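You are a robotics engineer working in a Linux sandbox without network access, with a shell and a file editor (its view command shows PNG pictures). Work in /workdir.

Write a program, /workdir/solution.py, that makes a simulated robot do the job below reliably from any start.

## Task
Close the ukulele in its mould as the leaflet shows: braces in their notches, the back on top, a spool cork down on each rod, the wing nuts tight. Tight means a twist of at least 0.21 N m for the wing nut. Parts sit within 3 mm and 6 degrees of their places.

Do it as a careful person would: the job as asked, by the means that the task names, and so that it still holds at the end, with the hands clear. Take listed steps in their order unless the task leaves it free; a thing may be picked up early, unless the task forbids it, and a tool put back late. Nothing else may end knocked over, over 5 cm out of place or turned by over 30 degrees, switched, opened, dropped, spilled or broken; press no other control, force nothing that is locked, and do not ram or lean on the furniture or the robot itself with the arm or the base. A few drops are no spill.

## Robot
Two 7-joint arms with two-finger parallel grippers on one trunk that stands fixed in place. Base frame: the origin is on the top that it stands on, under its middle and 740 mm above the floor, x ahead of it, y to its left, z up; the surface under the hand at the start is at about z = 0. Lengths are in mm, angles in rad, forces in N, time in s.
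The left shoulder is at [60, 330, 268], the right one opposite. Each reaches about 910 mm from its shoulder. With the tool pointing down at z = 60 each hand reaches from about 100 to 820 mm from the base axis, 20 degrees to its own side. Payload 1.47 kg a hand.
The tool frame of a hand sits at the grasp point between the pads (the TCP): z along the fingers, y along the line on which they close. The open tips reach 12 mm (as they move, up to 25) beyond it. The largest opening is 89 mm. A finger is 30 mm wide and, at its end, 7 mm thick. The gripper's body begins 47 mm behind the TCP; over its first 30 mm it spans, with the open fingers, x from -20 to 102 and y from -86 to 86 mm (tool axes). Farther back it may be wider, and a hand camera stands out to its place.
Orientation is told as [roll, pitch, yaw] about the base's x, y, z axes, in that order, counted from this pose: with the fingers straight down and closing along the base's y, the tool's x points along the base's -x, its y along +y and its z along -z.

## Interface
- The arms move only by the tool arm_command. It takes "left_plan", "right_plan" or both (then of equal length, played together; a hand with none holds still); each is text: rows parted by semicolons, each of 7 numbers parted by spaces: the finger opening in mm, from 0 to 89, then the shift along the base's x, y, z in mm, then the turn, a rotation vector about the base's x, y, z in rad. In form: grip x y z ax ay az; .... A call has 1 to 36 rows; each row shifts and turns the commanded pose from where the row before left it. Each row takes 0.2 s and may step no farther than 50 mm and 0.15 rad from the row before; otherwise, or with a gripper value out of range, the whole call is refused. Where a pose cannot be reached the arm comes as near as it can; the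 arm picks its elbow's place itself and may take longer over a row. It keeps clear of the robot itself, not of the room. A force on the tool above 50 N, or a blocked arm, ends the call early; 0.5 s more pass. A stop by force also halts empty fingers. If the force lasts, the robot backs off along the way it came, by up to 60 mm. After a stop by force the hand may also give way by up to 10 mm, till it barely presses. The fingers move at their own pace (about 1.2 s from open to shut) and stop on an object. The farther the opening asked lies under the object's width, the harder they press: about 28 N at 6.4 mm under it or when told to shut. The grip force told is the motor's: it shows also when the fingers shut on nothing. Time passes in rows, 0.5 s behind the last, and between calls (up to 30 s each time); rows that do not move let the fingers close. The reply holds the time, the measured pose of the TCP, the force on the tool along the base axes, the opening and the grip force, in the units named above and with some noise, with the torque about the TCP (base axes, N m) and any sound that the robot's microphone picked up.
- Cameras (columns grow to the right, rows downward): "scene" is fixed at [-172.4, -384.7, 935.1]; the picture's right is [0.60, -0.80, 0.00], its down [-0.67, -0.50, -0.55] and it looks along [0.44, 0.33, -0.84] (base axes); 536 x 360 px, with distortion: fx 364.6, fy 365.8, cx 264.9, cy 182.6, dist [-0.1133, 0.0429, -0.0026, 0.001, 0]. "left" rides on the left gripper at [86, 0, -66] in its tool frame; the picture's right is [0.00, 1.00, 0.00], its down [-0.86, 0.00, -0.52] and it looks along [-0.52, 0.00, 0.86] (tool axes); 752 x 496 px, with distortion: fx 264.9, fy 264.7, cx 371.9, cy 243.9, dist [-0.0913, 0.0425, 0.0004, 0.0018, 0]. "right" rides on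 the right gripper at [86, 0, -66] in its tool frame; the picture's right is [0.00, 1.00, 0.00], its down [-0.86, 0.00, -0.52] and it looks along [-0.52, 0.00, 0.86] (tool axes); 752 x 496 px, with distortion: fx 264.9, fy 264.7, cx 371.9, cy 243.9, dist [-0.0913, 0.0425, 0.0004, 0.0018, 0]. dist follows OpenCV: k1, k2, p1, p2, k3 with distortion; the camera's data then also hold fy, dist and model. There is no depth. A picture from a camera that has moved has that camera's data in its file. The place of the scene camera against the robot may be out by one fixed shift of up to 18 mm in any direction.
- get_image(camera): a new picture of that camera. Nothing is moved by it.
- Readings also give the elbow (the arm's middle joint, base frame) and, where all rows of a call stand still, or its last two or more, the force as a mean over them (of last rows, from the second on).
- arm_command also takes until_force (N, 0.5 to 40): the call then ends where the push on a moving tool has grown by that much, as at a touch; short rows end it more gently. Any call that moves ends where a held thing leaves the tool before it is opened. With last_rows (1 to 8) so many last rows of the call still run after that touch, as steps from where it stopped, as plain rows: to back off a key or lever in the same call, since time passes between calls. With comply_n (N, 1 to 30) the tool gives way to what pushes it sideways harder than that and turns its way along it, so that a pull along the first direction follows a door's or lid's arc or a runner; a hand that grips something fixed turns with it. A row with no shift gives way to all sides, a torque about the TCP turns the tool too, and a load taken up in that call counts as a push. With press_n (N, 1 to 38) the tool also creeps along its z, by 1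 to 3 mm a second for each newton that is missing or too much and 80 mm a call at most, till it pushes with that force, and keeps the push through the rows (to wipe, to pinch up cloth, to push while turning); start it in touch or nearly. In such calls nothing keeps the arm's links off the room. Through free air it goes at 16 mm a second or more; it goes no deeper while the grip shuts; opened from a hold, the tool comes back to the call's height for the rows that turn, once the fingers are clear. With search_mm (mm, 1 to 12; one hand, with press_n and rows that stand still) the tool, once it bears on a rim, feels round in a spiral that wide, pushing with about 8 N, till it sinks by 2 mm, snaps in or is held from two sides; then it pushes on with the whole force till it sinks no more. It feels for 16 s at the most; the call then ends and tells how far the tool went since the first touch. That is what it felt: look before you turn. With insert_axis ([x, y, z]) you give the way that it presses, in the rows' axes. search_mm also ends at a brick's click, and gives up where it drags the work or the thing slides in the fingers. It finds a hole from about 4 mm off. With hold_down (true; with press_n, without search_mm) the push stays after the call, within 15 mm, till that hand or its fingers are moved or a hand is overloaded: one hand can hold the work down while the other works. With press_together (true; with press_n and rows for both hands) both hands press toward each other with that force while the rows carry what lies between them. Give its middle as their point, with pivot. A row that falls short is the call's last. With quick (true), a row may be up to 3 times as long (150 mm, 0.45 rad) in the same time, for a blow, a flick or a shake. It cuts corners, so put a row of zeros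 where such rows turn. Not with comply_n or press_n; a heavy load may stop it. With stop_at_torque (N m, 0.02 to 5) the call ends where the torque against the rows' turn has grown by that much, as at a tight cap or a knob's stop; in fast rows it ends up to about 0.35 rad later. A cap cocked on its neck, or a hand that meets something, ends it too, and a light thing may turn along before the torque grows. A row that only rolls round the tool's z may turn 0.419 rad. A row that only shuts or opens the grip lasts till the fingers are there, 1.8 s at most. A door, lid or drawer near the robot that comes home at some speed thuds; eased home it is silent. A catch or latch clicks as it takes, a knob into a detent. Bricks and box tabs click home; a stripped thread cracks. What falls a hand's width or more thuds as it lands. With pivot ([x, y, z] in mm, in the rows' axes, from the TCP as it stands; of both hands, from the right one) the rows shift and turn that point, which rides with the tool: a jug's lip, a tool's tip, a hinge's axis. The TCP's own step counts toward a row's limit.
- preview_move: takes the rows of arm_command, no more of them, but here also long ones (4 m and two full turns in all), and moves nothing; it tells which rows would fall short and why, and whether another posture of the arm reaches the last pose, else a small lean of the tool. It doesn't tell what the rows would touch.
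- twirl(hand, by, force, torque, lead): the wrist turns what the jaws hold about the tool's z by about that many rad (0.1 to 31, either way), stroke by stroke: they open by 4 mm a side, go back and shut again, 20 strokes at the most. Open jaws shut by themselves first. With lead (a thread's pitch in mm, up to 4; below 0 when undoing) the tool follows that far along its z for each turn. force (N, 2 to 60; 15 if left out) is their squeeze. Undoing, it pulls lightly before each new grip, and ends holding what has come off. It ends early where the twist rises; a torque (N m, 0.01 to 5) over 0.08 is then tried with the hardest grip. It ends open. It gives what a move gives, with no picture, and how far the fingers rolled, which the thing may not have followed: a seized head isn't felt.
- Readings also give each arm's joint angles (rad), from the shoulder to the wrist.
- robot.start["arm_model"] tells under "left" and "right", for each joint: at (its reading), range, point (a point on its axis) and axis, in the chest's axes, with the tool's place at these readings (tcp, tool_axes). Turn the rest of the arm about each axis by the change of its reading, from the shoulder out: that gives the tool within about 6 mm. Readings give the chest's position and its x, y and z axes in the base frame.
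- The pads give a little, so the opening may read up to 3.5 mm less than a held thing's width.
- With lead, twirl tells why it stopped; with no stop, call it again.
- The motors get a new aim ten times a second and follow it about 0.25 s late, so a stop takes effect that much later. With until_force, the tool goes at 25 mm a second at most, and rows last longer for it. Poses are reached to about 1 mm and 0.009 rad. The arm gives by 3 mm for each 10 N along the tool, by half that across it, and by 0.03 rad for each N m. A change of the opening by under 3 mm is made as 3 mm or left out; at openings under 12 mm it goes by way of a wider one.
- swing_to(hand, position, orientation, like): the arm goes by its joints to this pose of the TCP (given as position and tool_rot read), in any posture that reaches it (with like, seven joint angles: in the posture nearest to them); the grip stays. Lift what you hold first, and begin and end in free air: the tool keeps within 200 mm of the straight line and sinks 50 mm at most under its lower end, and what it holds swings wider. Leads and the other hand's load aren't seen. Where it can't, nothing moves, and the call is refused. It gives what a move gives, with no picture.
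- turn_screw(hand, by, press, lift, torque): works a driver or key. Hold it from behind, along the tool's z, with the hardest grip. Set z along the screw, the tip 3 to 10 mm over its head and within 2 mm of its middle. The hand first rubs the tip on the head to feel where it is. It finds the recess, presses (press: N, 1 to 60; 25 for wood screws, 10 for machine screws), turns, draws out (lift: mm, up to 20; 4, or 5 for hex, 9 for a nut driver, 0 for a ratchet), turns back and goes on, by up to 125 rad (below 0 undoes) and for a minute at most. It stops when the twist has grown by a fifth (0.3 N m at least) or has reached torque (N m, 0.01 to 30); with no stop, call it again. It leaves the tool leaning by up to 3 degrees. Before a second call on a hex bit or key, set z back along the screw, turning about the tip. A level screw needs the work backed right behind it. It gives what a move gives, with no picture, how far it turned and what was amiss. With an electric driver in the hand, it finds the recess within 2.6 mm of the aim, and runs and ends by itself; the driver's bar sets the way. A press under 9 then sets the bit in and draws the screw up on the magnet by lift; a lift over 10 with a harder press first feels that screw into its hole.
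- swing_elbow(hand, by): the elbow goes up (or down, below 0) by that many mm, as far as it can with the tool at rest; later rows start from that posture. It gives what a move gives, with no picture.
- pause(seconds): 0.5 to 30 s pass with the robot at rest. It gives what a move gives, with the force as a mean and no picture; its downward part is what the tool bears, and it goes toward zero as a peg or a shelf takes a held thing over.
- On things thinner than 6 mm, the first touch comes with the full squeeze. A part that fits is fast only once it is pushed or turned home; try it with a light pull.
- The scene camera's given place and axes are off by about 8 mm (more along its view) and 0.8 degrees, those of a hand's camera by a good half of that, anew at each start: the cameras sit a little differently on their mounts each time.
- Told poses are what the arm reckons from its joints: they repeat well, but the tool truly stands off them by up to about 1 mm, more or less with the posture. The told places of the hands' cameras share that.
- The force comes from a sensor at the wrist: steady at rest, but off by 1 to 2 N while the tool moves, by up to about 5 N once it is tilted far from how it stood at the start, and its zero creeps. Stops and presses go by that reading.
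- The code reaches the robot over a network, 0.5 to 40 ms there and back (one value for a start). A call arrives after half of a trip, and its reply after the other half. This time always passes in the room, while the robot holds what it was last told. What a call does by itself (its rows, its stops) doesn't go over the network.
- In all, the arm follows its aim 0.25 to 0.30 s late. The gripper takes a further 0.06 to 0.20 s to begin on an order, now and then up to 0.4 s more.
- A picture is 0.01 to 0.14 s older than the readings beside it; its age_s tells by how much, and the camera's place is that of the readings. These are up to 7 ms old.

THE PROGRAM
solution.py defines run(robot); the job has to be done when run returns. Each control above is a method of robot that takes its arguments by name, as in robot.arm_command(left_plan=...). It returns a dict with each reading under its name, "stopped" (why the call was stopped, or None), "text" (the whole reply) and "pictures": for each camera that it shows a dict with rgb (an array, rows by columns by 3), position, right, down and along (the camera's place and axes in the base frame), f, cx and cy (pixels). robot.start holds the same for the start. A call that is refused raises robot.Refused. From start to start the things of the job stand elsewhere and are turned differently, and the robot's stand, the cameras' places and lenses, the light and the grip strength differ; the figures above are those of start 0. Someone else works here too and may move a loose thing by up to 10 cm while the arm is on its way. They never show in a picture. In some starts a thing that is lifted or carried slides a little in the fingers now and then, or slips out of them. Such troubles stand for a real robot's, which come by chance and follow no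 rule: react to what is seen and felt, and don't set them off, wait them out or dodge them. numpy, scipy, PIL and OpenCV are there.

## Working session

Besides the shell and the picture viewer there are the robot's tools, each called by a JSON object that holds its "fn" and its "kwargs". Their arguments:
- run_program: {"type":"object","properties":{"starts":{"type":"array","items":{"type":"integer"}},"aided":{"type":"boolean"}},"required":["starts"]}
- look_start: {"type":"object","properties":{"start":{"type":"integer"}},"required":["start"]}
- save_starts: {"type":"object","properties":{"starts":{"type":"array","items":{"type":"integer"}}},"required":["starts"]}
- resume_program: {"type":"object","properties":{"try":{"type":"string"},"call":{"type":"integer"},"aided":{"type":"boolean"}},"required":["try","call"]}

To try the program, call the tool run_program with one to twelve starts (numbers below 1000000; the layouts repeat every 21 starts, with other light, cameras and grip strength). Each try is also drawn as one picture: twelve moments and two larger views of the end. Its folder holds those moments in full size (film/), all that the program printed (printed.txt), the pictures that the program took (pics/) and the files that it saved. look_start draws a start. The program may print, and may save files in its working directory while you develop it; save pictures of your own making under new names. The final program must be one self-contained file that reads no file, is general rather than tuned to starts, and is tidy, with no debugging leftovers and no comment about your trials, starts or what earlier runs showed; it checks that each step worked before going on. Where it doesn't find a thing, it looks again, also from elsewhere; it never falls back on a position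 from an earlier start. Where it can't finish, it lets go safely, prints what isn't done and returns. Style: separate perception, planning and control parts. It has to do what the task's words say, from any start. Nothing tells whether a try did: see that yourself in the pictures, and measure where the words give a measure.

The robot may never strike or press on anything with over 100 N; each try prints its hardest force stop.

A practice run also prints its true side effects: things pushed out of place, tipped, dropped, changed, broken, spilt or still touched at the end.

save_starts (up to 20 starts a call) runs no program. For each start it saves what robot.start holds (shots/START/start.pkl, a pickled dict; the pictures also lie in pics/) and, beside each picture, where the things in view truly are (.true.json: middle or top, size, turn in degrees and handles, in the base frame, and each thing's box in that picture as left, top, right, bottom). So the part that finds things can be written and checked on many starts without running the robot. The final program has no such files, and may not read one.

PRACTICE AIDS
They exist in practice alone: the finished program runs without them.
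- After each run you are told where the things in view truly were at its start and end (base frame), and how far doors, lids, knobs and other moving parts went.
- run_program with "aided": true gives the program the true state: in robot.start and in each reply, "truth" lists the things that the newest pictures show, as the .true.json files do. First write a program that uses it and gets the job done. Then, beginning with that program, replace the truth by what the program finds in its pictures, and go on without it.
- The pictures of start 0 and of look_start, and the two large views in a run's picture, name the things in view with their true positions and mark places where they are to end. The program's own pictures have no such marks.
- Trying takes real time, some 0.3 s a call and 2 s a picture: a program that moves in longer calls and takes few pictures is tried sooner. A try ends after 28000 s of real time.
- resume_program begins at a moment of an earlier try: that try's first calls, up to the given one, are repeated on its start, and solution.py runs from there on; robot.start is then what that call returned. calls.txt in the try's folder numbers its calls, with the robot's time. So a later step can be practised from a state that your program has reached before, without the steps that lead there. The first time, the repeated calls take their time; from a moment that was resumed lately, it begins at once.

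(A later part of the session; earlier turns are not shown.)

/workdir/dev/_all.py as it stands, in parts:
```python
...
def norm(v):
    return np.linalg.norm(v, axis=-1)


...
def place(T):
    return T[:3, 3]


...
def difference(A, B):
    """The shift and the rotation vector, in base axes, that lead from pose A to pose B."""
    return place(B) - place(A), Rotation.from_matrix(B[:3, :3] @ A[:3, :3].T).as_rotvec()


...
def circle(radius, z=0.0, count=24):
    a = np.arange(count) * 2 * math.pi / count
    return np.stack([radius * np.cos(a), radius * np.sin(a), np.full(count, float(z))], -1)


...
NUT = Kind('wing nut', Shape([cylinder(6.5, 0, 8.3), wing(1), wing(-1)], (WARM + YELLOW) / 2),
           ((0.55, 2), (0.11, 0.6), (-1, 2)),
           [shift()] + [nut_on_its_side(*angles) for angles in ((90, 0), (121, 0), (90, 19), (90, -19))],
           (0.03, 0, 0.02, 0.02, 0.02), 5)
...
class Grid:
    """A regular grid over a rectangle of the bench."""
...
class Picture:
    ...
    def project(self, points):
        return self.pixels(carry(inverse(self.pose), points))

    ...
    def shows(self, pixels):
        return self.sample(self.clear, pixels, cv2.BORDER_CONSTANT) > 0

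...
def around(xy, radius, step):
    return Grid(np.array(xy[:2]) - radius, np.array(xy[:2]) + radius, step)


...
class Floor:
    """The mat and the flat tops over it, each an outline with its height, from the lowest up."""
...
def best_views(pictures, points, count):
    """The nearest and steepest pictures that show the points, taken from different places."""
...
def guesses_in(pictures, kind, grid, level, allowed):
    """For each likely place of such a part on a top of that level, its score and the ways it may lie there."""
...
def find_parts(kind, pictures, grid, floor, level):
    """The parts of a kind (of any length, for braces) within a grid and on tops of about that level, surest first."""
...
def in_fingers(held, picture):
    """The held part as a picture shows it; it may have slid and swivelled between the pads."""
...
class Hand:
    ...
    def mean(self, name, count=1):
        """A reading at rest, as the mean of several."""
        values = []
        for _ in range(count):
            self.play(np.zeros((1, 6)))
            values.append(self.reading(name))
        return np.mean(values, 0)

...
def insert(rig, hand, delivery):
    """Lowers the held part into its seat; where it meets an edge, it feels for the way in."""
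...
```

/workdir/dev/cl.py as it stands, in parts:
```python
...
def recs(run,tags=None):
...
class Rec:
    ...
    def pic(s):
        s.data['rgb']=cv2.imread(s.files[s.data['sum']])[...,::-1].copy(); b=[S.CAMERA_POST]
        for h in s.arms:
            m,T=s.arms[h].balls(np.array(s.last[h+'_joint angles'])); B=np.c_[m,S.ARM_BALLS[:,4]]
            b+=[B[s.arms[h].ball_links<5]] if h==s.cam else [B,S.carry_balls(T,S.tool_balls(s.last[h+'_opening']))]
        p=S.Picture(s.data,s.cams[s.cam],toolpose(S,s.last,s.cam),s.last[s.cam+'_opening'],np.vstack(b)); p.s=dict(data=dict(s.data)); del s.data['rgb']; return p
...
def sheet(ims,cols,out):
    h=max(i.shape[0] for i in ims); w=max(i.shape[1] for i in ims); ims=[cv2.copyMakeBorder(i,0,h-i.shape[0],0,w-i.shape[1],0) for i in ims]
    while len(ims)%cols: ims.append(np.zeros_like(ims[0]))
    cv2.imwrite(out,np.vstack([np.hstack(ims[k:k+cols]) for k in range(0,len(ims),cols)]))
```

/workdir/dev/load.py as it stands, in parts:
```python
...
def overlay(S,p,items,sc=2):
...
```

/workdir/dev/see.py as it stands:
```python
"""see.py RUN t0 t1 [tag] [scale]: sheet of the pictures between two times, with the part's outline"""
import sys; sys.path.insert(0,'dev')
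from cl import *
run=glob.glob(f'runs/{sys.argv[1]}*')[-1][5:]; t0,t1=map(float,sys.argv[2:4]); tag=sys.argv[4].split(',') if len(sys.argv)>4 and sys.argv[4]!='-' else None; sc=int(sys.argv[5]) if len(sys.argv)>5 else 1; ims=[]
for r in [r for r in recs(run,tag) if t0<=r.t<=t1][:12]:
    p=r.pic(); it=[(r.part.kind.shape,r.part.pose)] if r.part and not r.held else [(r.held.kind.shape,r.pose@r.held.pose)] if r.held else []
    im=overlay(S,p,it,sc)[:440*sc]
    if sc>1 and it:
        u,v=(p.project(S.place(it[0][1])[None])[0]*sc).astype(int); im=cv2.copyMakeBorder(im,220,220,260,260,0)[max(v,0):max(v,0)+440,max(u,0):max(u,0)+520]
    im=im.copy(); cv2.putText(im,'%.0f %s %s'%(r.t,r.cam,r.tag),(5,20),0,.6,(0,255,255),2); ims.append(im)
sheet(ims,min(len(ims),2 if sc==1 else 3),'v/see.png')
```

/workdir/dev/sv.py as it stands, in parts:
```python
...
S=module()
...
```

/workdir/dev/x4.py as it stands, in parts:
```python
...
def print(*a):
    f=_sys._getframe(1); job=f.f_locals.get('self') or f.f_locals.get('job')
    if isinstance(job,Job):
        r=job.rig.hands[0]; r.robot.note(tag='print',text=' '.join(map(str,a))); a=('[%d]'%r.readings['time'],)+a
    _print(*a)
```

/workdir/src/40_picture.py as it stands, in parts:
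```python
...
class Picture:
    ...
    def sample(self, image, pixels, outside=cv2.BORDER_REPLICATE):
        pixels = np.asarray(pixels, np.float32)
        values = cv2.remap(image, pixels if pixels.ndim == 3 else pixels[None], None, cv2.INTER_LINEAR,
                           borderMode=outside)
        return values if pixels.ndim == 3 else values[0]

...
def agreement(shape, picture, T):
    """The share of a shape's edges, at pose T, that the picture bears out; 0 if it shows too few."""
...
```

```bash
cd /workdir && export OMP_NUM_THREADS=1 OPENBLAS_NUM_THREADS=1 && cat dev/cl.py | cut -c1-220; cat > dev/z1.py <<'E'
import sys; sys.path.insert(0,'dev')
from cl import *
ims=[]; P=np.array((507,259,6.))
R=[r for r in recs('029_start114',['view']) if 1266<r.t<1500]; c=[]
for r in R:
    p=r.pic(); uv=p.project(P[None])
    if p.shows(uv).all(): c.append((S.norm(S.place(p.pose)-P),r,p))
for d,r,p in sorted(c,key=lambda c:c[0])[:8]:
    u,v=p.project(P[None])[0].astype(int); im=cv2.copyMakeBorder(overlay(S,p,[],1),40,40,40,40,0)[v:v+80,u:u+80]; im=cv2.resize(im,None,fx=4,fy=4,interpolation=cv2.INTER_CUBIC)
    cv2.putText(im,'%.0f %s'%(r.t,S.place(p.pose).round()),(5,20),0,.5,(0,255,255),1); ims.append(im)
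print([t for t in r.truth if 'nut' in t['name'] and t['centre'][2]<50 or 'uk' in t['name'] and 'leaf' in t['name']])
sheet(ims,4,'v/a.png')
E
python3 dev/z1.py; python3 dev/see.py 029_start114 205 262 - 1;  python3 dev/lg.py 029_start114 205 228 | cut -c1-150
```

```text
"""close-up records of a run: recs(run) -> list of dicts with picture, note, truth"""
import sys; sys.path.insert(0,'dev')
from sv import *
def part_of(t): return t and S.Part(KINDS[t[0]],t[1],t[2],t[3])
def recs(run,tags=None):
    d='/workdir/runs/'+run; L=pickle.load(open(d+'/log.pkl','rb'))
    cache=d+'/sums.pkl'
    if os.path.exists(cache): files=pickle.load(open(cache,'rb'))
    else:
        files={int(cv2.imread(f).sum()):f for f in glob.glob(d+'/pics/*.png')}; pickle.dump(files,open(cache,'wb'))
    snaps=[l[1]['snap'] for l in L if l[0]=='note' and l[1].get('tag')=='snap']; st=snaps[0]['start']
    cams={h:camera_of(S,v) for h,v in snaps[0]['hands'].items()}
    arms={h:S.Arm(st['arm_model'][h],S.pose((0,0,268)),h=='left') for h in cams}
    last={}; note=None; snap=None; move=None; out=[]
    for i,(name,kw,r,t) in enumerate(L):
        if name=='note':
            if kw['tag']=='snap': snap=kw['snap']
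            elif kw['tag']=='move': move=kw
            elif kw['tag']!='print': note=kw
            continue
        last.update({k:v for k,v in r.items() if k not in('pictures','truth')})
        if name=='get_image' and note and (tags is None or note['tag'] in tags):
            out.append(Rec(i=i,L=L,cam=kw['camera'],data=r['pictures'][kw['camera']],note=note,last=dict(last),truth=r.get('truth'),snap=snap,move=move,files=files,cams=cams,arms=arms,run=run))
    return out
def recal(run,R):
    """gives the records a calibration by the present code"""
    f=f'/workdir/runs/{run}/cal.pkl'
    if not os.path.exists(f):
        V=[r for r in recs(run,['view']) if r.snap is None]; out={}
        for h in('left','right'):
            c=V[0].cams[h]; c.mount=S.CAMERA_IN_TOOL.copy(); c.frame=np.eye(4); m=S.calibrate(c,[r.pic() for r in V if r.cam==h],R[-1].snap['mould']); out[h]=c.mount,m
        pickle.dump(out,open(f,'wb'))
    out=pickle.load(open(f,'rb'))
    for r in R: r.cams[r.cam].mount=out[r.cam][0]; r.cams[r.cam].frame=S.shift(z=-out[r.cam][1][2,3]); r.mould=r.cams[r.cam].frame@out[r.cam][1]; r.pose=r.cams[r.cam].frame@toolpose(S,r.last,r.cam)
    print(run,{h:(S.place(m).round(2).tolist(),round(S.heading(m),4)) for h,(c,m) in out.items()}); return R
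class Rec:
    def __init__(s,**k): s.__dict__.update(k); s.held=part_of(s.note['held']); s.part=part_of(s.note['part']); s.pose=s.note['pose']; s.goal=s.note['goal']; s.tag=s.note['tag']; s.t=s.last['time']
    def pic(s):
        s.data['rgb']=cv2.imread(s.files[s.data['sum']])[...,::-1].copy(); b=[S.CAMERA_POST]
        for h in s.arms:
            m,T=s.arms[h].balls(np.array(s.last[h+'_joint angles'])); B=np.c_[m,S.ARM_BALLS[:,4]]
            b+=[B[s.arms[h].ball_links<5]] if h==s.cam else [B,S.carry_balls(T,S.tool_balls(s.last[h+'_opening']))]
        p=S.Picture(s.data,s.cams[s.cam],toolpose(S,s.last,s.cam),s.last[s.cam+'_opening'],np.vstack(b)); p.s=dict(data=dict(s.data)); del s.data['rgb']; return p
    def after(s,pred):
        for name,kw,r,t in s.L[s.i+1:]:
            if name=='note' and kw['tag']=='snap': return
            if pred(name,kw,r): yield name,kw,r
def sheet(ims,cols,out):
    h=max(i.shape[0] for i in ims); w=max(i.shape[1] for i in ims); ims=[cv2.copyMakeBorder(i,0,h-i.shape[0],0,w-i.shape[1],0) for i in ims]
    while len(ims)%cols: ims.append(np.zeros_like(ims[0]))
    cv2.imwrite(out,np.vstack([np.hstack(ims[k:k+cols]) for k in range(0,len(ims),cols)]))
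[{'name': 'wing nut', 'centre': [507.0, 259.0, 6.0], 'size': [33.0, 14.0, 17.0], 'yaw': 89.0, 'tilt': 121, 'foot_top_z': [-5.0, 16.0]}]
205.5 l swi  -> [-109.1  433.9  473.5] y-1.51 o23.9 F[ 0.9 -1.   0.7] Tz-0.06 
207.4 l swi  -> [225.5 625.3 363.3] y-2.88 o23.9 F[ 0.9 -1.2  0.2] Tz-0.08 
209.9 l swi  -> [653.7 148.3 406.5] y1.25 o23.9 F[-1.8 -0.3  0.4] Tz0.05 
213.2 l swi  -> [  55.5 -190.6  118.7] y-1.92 o23.9 F[ 0.4 -0.3  0. ] Tz0.00 
   look come_down 109
214.3 l arm 2 g24 d[ -0.   -0.1 -48. ] a0.00  -> [  55.6 -190.5   71. ] y-1.92 o23.9 F[ 0.3 -0.3  0.2] Tz0.00 
   look come_down 111
   preview every row is in reach
216.9 l arm 9 g24 d[  0.1   1.1 -41.9] a-0.01 until=4 -> [  56.2 -189.2   28.9] y-1.92 o23.9 F[ 0.4 -0.4  0.2] Tz0.00 
218.2 l arm 1 g0 d[0. 0. 0.] a0.00  -> [  56.2 -189.2   28.9] y-1.92 o6.8 F[ 0.5 -0.3  0.1] Tz-0.01 
219.7 l arm 4 g0 d[ 0.  0. 90.] a0.00  -> [  53.8 -188.1  119. ] y-1.93 o7.2 F[-2.5  1.3 -1.1] Tz-0.23 
   look pick 116
117 swing_to REFUSED it found no way there; nothing moved
223.5 l swi  -> [382.3 113.2 234.8] y-0.38 o6.8 F[-2.2 -0.2  0.9] Tz-0.12 
227.4 l swi  -> [369.3 -19.7 176.2] y3.14 o6.8 F[ 0.1 -0.6  0. ] Tz-0.01 
```

View /workdir/v/a.png

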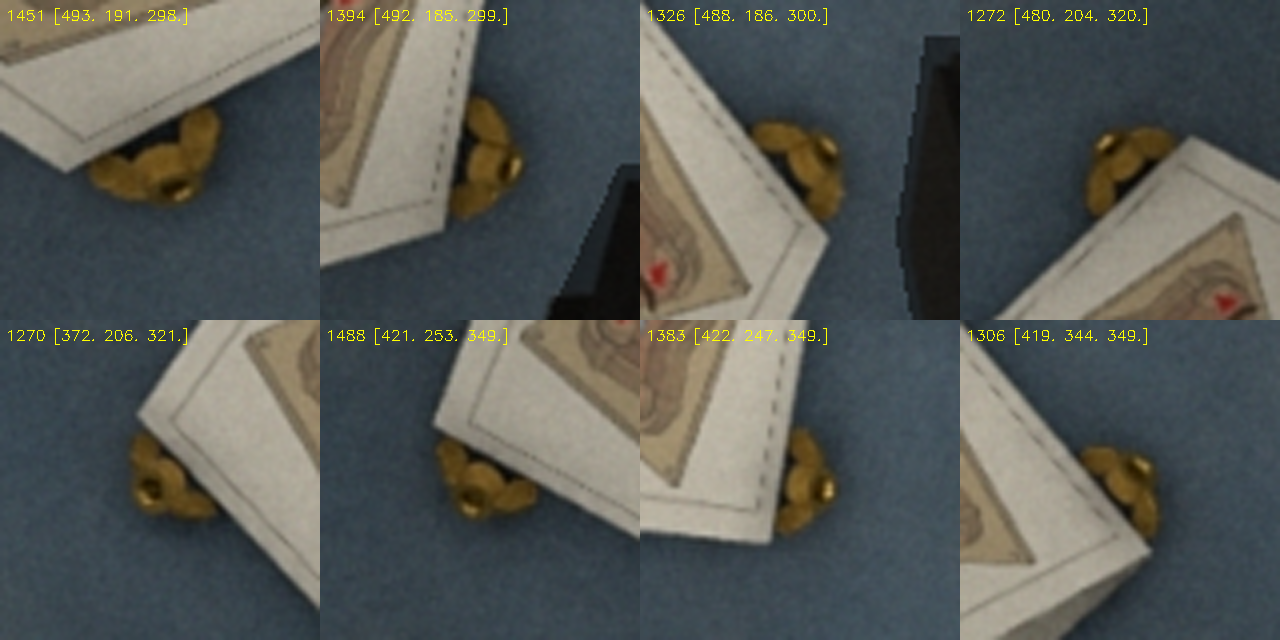

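View /workdir/v/see.png

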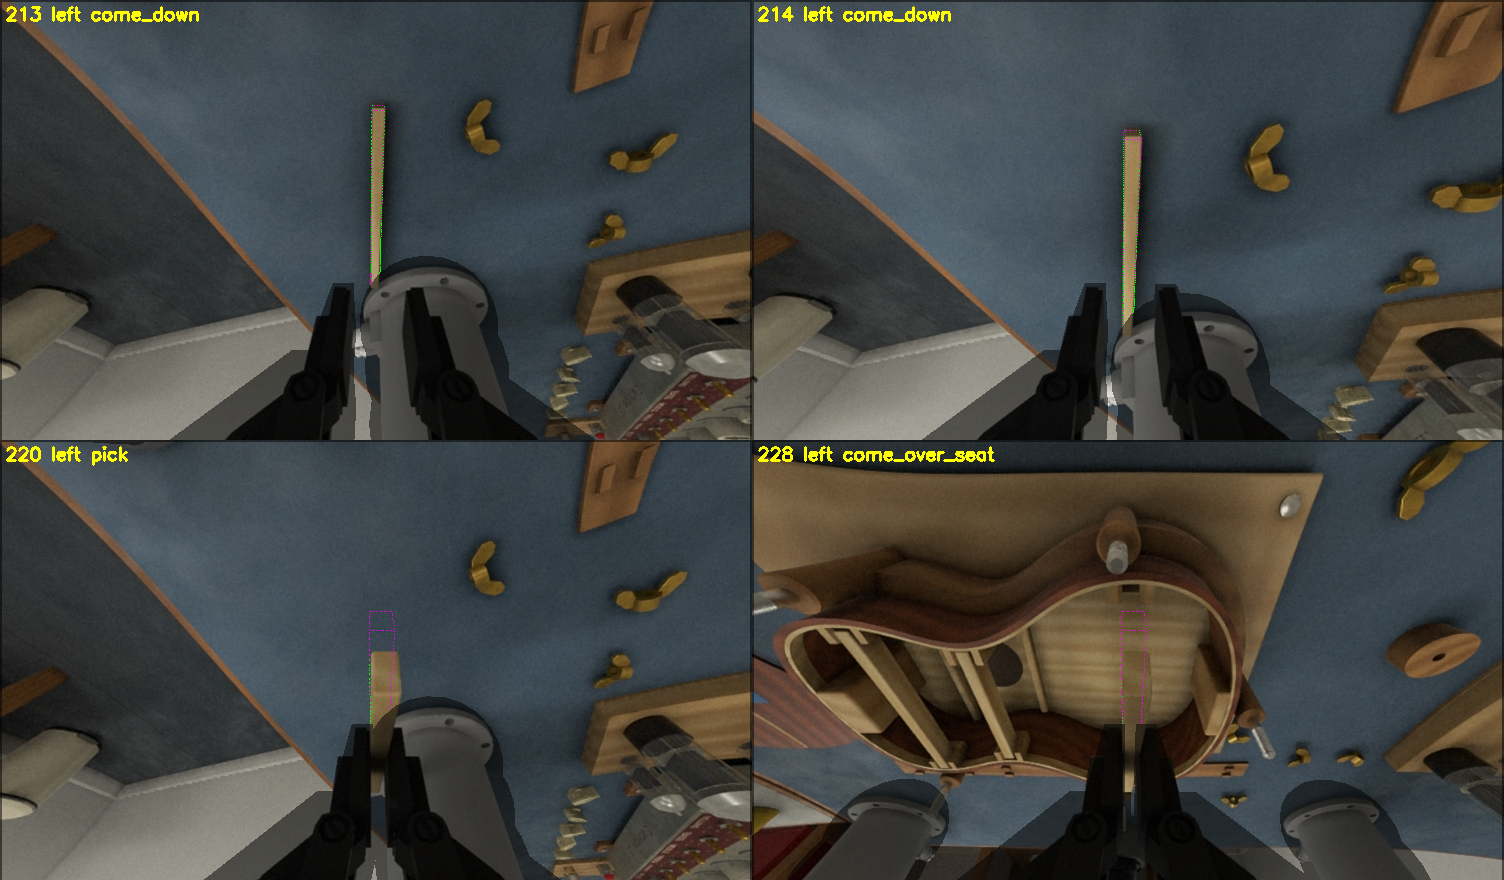

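```bash
cd /workdir && export OMP_NUM_THREADS=1 OPENBLAS_NUM_THREADS=1 && cat > dev/z2.py <<'E'
import sys; sys.path.insert(0,'dev')
from cl import *
R=[r for r in recs('029_start114',['view']) if 1266<r.t<1340]; print([round(r.t) for r in R]); P=[r.pic() for r in R]
for name,pics,grid in (('near',P[:2],S.around((426,259),280,2)),('survey',P[2:],S.Grid((-60,-480),(760,520),2))):
    print(name,[(round(s,2),S.place(g[0].spot)[:2].round()) for s,g in S.guesses_in(pics,S.NUT,grid,0,lambda p:not(246<p[0]<470 and -115<p[1]<195))])
    for p in S.find_parts(S.NUT,pics,grid,S.Floor(),0):
        v=S.best_views(pics,p.points,4)
        print('  ',S.place(p.pose).round(),p.rest,round(p.belief,2),[round(S.agreement(S.NUT.shape,q,p.pose),2) for q in v],[round(float(q.sample(q.mat,q.project(S.circle(26)+S.place(p.spot)),cv2.BORDER_CONSTANT).mean()),2) for q in v])
E
python3 dev/z2.py; cat > dev/z3.py <<'E'
import sys; sys.path.insert(0,'dev')
from cl import *
for d in sorted(glob.glob('runs/028*')+glob.glob('runs/029*')):
    s=''
    for r in recs(d[5:],['pick']):
        if r.held and r.held.kind in S.BRACES:
            p=S.in_fingers(r.held,r.pic()); o,a=S.difference(r.held.pose,p.pose); s+=' [%.0f %s%d b%.2f x%.1f a%.2f]'%(r.t,r.held.kind.name[0],r.held.rest,p.belief,o[0],a[1])
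    print(d[9:],s)
E
python3 dev/z3.py; sed -n '/^def fit/,$p' src/40_picture.py
```

```text
[1270, 1272, 1278, 1280, 1282, 1289, 1290, 1296, 1299, 1303, 1306, 1313, 1320, 1322, 1326, 1329, 1331, 1338]
near [(1, array([508., 259.])), (np.float32(0.97), array([682., 177.]))]
   [680. 175.   0.] 0 0.89 [0.94] [0.0]
   [500. 259.  10.] 2 0.84 [0.77, 0.95] [0.58, 0.62]
   [246.  94.   6.] 3 0.52 [0.71, 0.37] [0.0, 0.0]
survey [(1, array([ 94., 494.])), (1, array([508., 258.])), (np.float32(0.56), array([ 286., -426.]))]
   [499. 259.  10.] 2 0.82 [0.72, 0.88, 0.9, 0.68] [0.58, 0.62, 0.62, 0.04]
start102  [218 s0 b0.69 x0.4 a-0.02] [251 m0 b0.65 x-1.4 a-0.04] [319 l0 b0.78 x-0.1 a-0.01]
start103  [166 s0 b0.84 x-0.9 a-0.02] [206 l0 b0.97 x0.3 a-0.01] [303 m1 b0.96 x1.0 a-0.00] [357 m1 b0.66 x1.0 a-0.03] [391 m0 b0.98 x-0.6 a-0.03]
start104  [176 m0 b0.79 x-0.5 a-0.00] [207 s0 b0.00 x0.0 a0.00] [238 s0 b0.50 x-0.5 a-0.02] [260 l0 b0.98 x-0.2 a-0.00]
start85  [173 s0 b0.88 x0.4 a-0.00] [196 m0 b0.98 x0.5 a-0.01] [328 l0 b0.90 x-0.4 a-0.01]
start90  [197 m0 b0.98 x0.1 a-0.02] [226 l0 b0.86 x0.0 a-0.01] [253 s0 b0.99 x0.2 a0.00] [279 s0 b0.90 x-0.4 a0.00]
start92  [148 s0 b0.82 x-0.2 a-0.01] [194 l0 b0.97 x-0.1 a-0.01] [218 m0 b0.83 x0.1 a0.00]
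start96  [211 l0 b0.92 x0.2 a-0.02] [244 m0 b0.96 x-0.8 a-0.03] [268 s0 b0.63 x-0.8 a0.00] [286 s0 b0.93 x-0.4 a-0.03]
start98  [264 m0 b0.95 x-0.0 a-0.02] [282 l0 b0.80 x0.2 a-0.01] [307 s1 b0.78 x-0.8 a0.00] [353 s0 b0.90 x-0.5 a-0.01]
start105  [155 s0 b0.88 x0.0 a-0.02] [176 l0 b0.72 x0.2 a-0.01] [234 l0 b0.89 x0.1 a-0.01] [258 m0 b0.79 x-0.8 a-0.01]
start107  [259 l0 b0.99 x-0.6 a-0.01] [289 s0 b0.82 x-0.4 a-0.01] [312 m0 b0.77 x-0.2 a-0.01]
start108  [170 m0 b0.84 x-0.9 a-0.01] [214 l0 b0.96 x0.0 a-0.01] [246 s0 b0.65 x-0.7 a-0.01]
start109  [150 s0 b0.98 x-0.7 a-0.03] [200 l0 b0.58 x0.3 a0.00] [232 m0 b0.79 x-1.0 a-0.01]
start110  [186 l0 b0.88 x-0.4 a-0.03] [207 s0 b0.71 x-0.8 a-0.01] [238 m0 b0.70 x-2.8 a-0.01]
start112  [199 l0 b0.94 x0.4 a-0.01] [227 m0 b0.82 x-0.7 a-0.00] [272 s0 b0.96 x0.7 a-0.01]
start114  [158 m0 b0.98 x-0.6 a-0.02] [179 s0 b0.84 x-0.8 a-0.02] [220 l0 b0.52 x-6.0 a0.01] [287 l0 b0.98 x-0.3 a-0.02]
start115  [183 m0 b0.98 x-1.1 a-0.03] [206 l0 b0.94 x0.2 a-0.02] [237 s0 b0.77 x-0.6 a-0.00]
start116  [190 l0 b0.54 x-0.5 a0.01] [218 m0 b0.89 x-0.1 a-0.01] [257 s0 b0.96 x-0.9 a-0.03]
def fit(shape, pictures, locate, spread, reaches, start=None):
    """Finds the values for which the shape's edges lie on those in the pictures.

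    locate(values, picture) is the shape's pose in that camera's frame; the values are expected
    around zero with the given spread. Blur may move all edges a little outward or inward."""
    spread = np.array(spread, float)
    values = np.zeros(len(spread)) if start is None else start
    for reach in reaches:
        slopes, misses, weights = [], [], []
        for picture in pictures:
            points, pixels, outward, tints = edge_points(shape, picture, locate(values, picture))
            if len(points) < 4:
                continue
            offset, steepness = edge_offsets(picture, pixels, outward, tints, reach)
            moved = [picture.pixels(carry(locate(values + step, picture), points)) for step in np.diag(spread) / 100]
            slopes.append(np.c_[100 * dot(np.array(moved) - pixels, outward).T, np.full(len(points), 0.3)])
            misses.append(offset)
            weights.append(np.clip((steepness - 0.02) / 0.08, 0, 1))
        if not slopes:
            break
        J, miss, weight = np.vstack(slopes), np.concatenate(misses), np.concatenate(weights)
        step = np.zeros(len(spread) + 1)
        for _ in range(5):
            w = 2 * weight / (1 + ((miss - J @ step) / (0.4 * reach)) ** 2) ** 2
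            step = np.linalg.solve(J.T @ (J * w[:, None]) + np.eye(len(step)),
                                   J.T @ (w * miss) - np.r_[values / spread, 0])
        values = values + step[:-1] * spread
    return values
```

```bash
cd /workdir; ls; wc -l src/*.py
```

```text
__pycache__
bak
dev
dump.py
pics
runs
shots
solution.py
src
start0
v
   132 src/10_head.py
   130 src/20_robot.py
   154 src/30_things.py
    17 src/35_grid.py
   202 src/40_picture.py
   226 src/50_find.py
    57 src/52_check.py
   111 src/55_bench.py
   137 src/60_space.py
    45 src/62_views.py
   143 src/64_grasps.py
   304 src/66_moves.py
   156 src/70_hand.py
   263 src/75_rig.py
   302 src/77_handling.py
   138 src/80_job.py
  2517 total
```

```bash
cd /workdir; cat src/80_job.py
```

```text
# ======================================================================================
# Control: the job
# ======================================================================================

class Job:
    """Fills the seats step by step. Each move is planned anew from what is known at that time."""

    PATIENCE = 30  # so many moves in a row that fill no seat end the job

    def __init__(self, robot):
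        self.rig = Rig(robot)
        self.steps = seats_by_step()
        self.shunned = []

    def planner(self, seats):
        rig = self.rig
        return Planner([rig.lone_mover(hand) for hand in rig.hands], rig.mould, rig.floor, seats, rig.on_mat,
                       self.shunned)

    @property
    def open_seats(self):
        return [seat for step in self.steps for seat in step if not seat.done]

    def loose_parts(self, seats):
        seated = [seat.part for step in self.steps for seat in step]
        return [part for part in self.rig.parts if part not in seated and any(seat.kind is part.kind for seat in seats)]

    def attempt(self, action, plan):
        """Carries out a move or a delivery; its pose is shunned from now on if that goes wrong."""
        try:
            return action(self.rig, self.rig.hand_of(plan.reach), plan)
        except Trouble:
            self.shunned.append(plan.reach)
            raise

    def deliver(self, delivery):
        if delivery.passed:
            self.attempt(pass_on, delivery)
            self.deliver(delivery.passed.delivery)
        else:
            self.attempt(lay if delivery.laid else screw_on if delivery.seat.kind is NUT else insert, delivery)

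    def note_nuts_on_rods(self, seats):
        """A nut that slipped out may have come to stand on its rod."""
        for seat, part in itertools.product(seats, self.loose_parts(seats)):
            if seat.kind is NUT and part.rest == UPRIGHT and norm(place(part.pose) - place(self.rig.mould @ seat.pose)) < 8:
                seat.part = part

    def next_move(self, seats):
        """Nuts that lie close to the rods are put aside first, since the spools would hem them in."""
        rods = np.array([place(self.rig.mould @ seat.pose) for seat in self.steps[-1]])
        close = [part for part in self.loose_parts(self.steps[-1]) if norm((rods - place(part.pose))[:, :2]).min() < 90]
        move = self.planner(self.open_seats).best_move(close, 1) if close and seats[0].kind is not NUT else None
        return move if move and move.reach.cost < 9 else self.planner(seats).best_move(self.loose_parts(seats))

    def advance(self, seats):
        """One move toward filling one of the seats."""
        self.note_nuts_on_rods(seats)
        started = [seat for seat in seats if seat.part]
        if started:
            planner = self.planner(started)
            deliveries = [planner.into_seat(mover, NUT, BY_THE_HUB) for mover in planner.movers]
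            if not any(deliveries):
                raise Trouble('the wing nut is out of reach')
            self.deliver(min(filter(None, deliveries), key=lambda delivery: delivery.cost))
            return
        move = self.next_move(seats)
        if move is None:
            self.search(seats[0].kind)
        elif move.grasp.use == 'slide':
            self.attempt(slide, move)
        elif self.attempt(pick, move):
            self.deliver(move.delivery)

    def search(self, kind):
        """Looks over the whole bench, for parts that are missing and for more room round the others."""
        if not self.rig.look_for(kind):
            raise Trouble(f'no {kind.name} that can be taken is to be seen')

    def put_away(self, hand):
        planner = self.planner(self.open_seats)
        mover = planner.movers[hand is self.rig.hands[1]]
        for relays in range(3):
            delivery = planner.onto_bench(mover, hand.held.kind, hand.held.rest, hand.grasp, relays, 0)
            if delivery:
                self.attempt(lay, delivery)
                return
        raise Trouble(f'there is no place to put the {hand.held.kind.name} down')

    def tidy_up(self):
        """Brings the hands into free air, and puts down what they still hold."""
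        rig = self.rig
        for hand in rig.hands:
            if hand.held:
                hand.call('pause', seconds=1)
            if hand.held and hand.opening < 1.5:
                rig.lost.append((hand.held.kind, place(hand.pose) * (1, 1, 0)))
                hand.held = None
            if not hand.held and hand.grip == 0:
                hand.set_grip(BY_THE_HUB.opening)
            rig.back_out(hand)
        for hand in rig.hands:
            if hand.held:
                self.put_away(hand)

    def work(self):
        moves = 0
        for step in self.steps:
            while seats := [seat for seat in step if not seat.done]:
                if moves > self.PATIENCE:
                    raise Trouble(f'no {seats[0].kind.name} gets into its place')
                try:
                    self.tidy_up()
                    self.rig.find_lost_parts()
                    self.advance(seats)
                except Trouble as trouble:
                    print(f'Trying again: {trouble}')
                moves = 0 if any(seat.done for seat in seats) else moves + 1

    def retire(self):
        self.tidy_up()
        over_mould = np.array([(*place(self.rig.mould)[:2], z, 160) for z in (100, 300)])
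        for hand in self.rig.hands:
            self.rig.make_way(hand, over_mould, 30)


def run(robot):
    job = Job(robot)
    try:
        job.rig.explore()
        try:
            job.work()
        finally:
            job.retire()
    except Trouble as trouble:
        print(f'Giving up: {trouble}')
    left = [seat.kind.name for seat in job.open_seats]
    print('Not in place: ' + ', '.join(left) if left else 'The ukulele is closed and clamped.')
```

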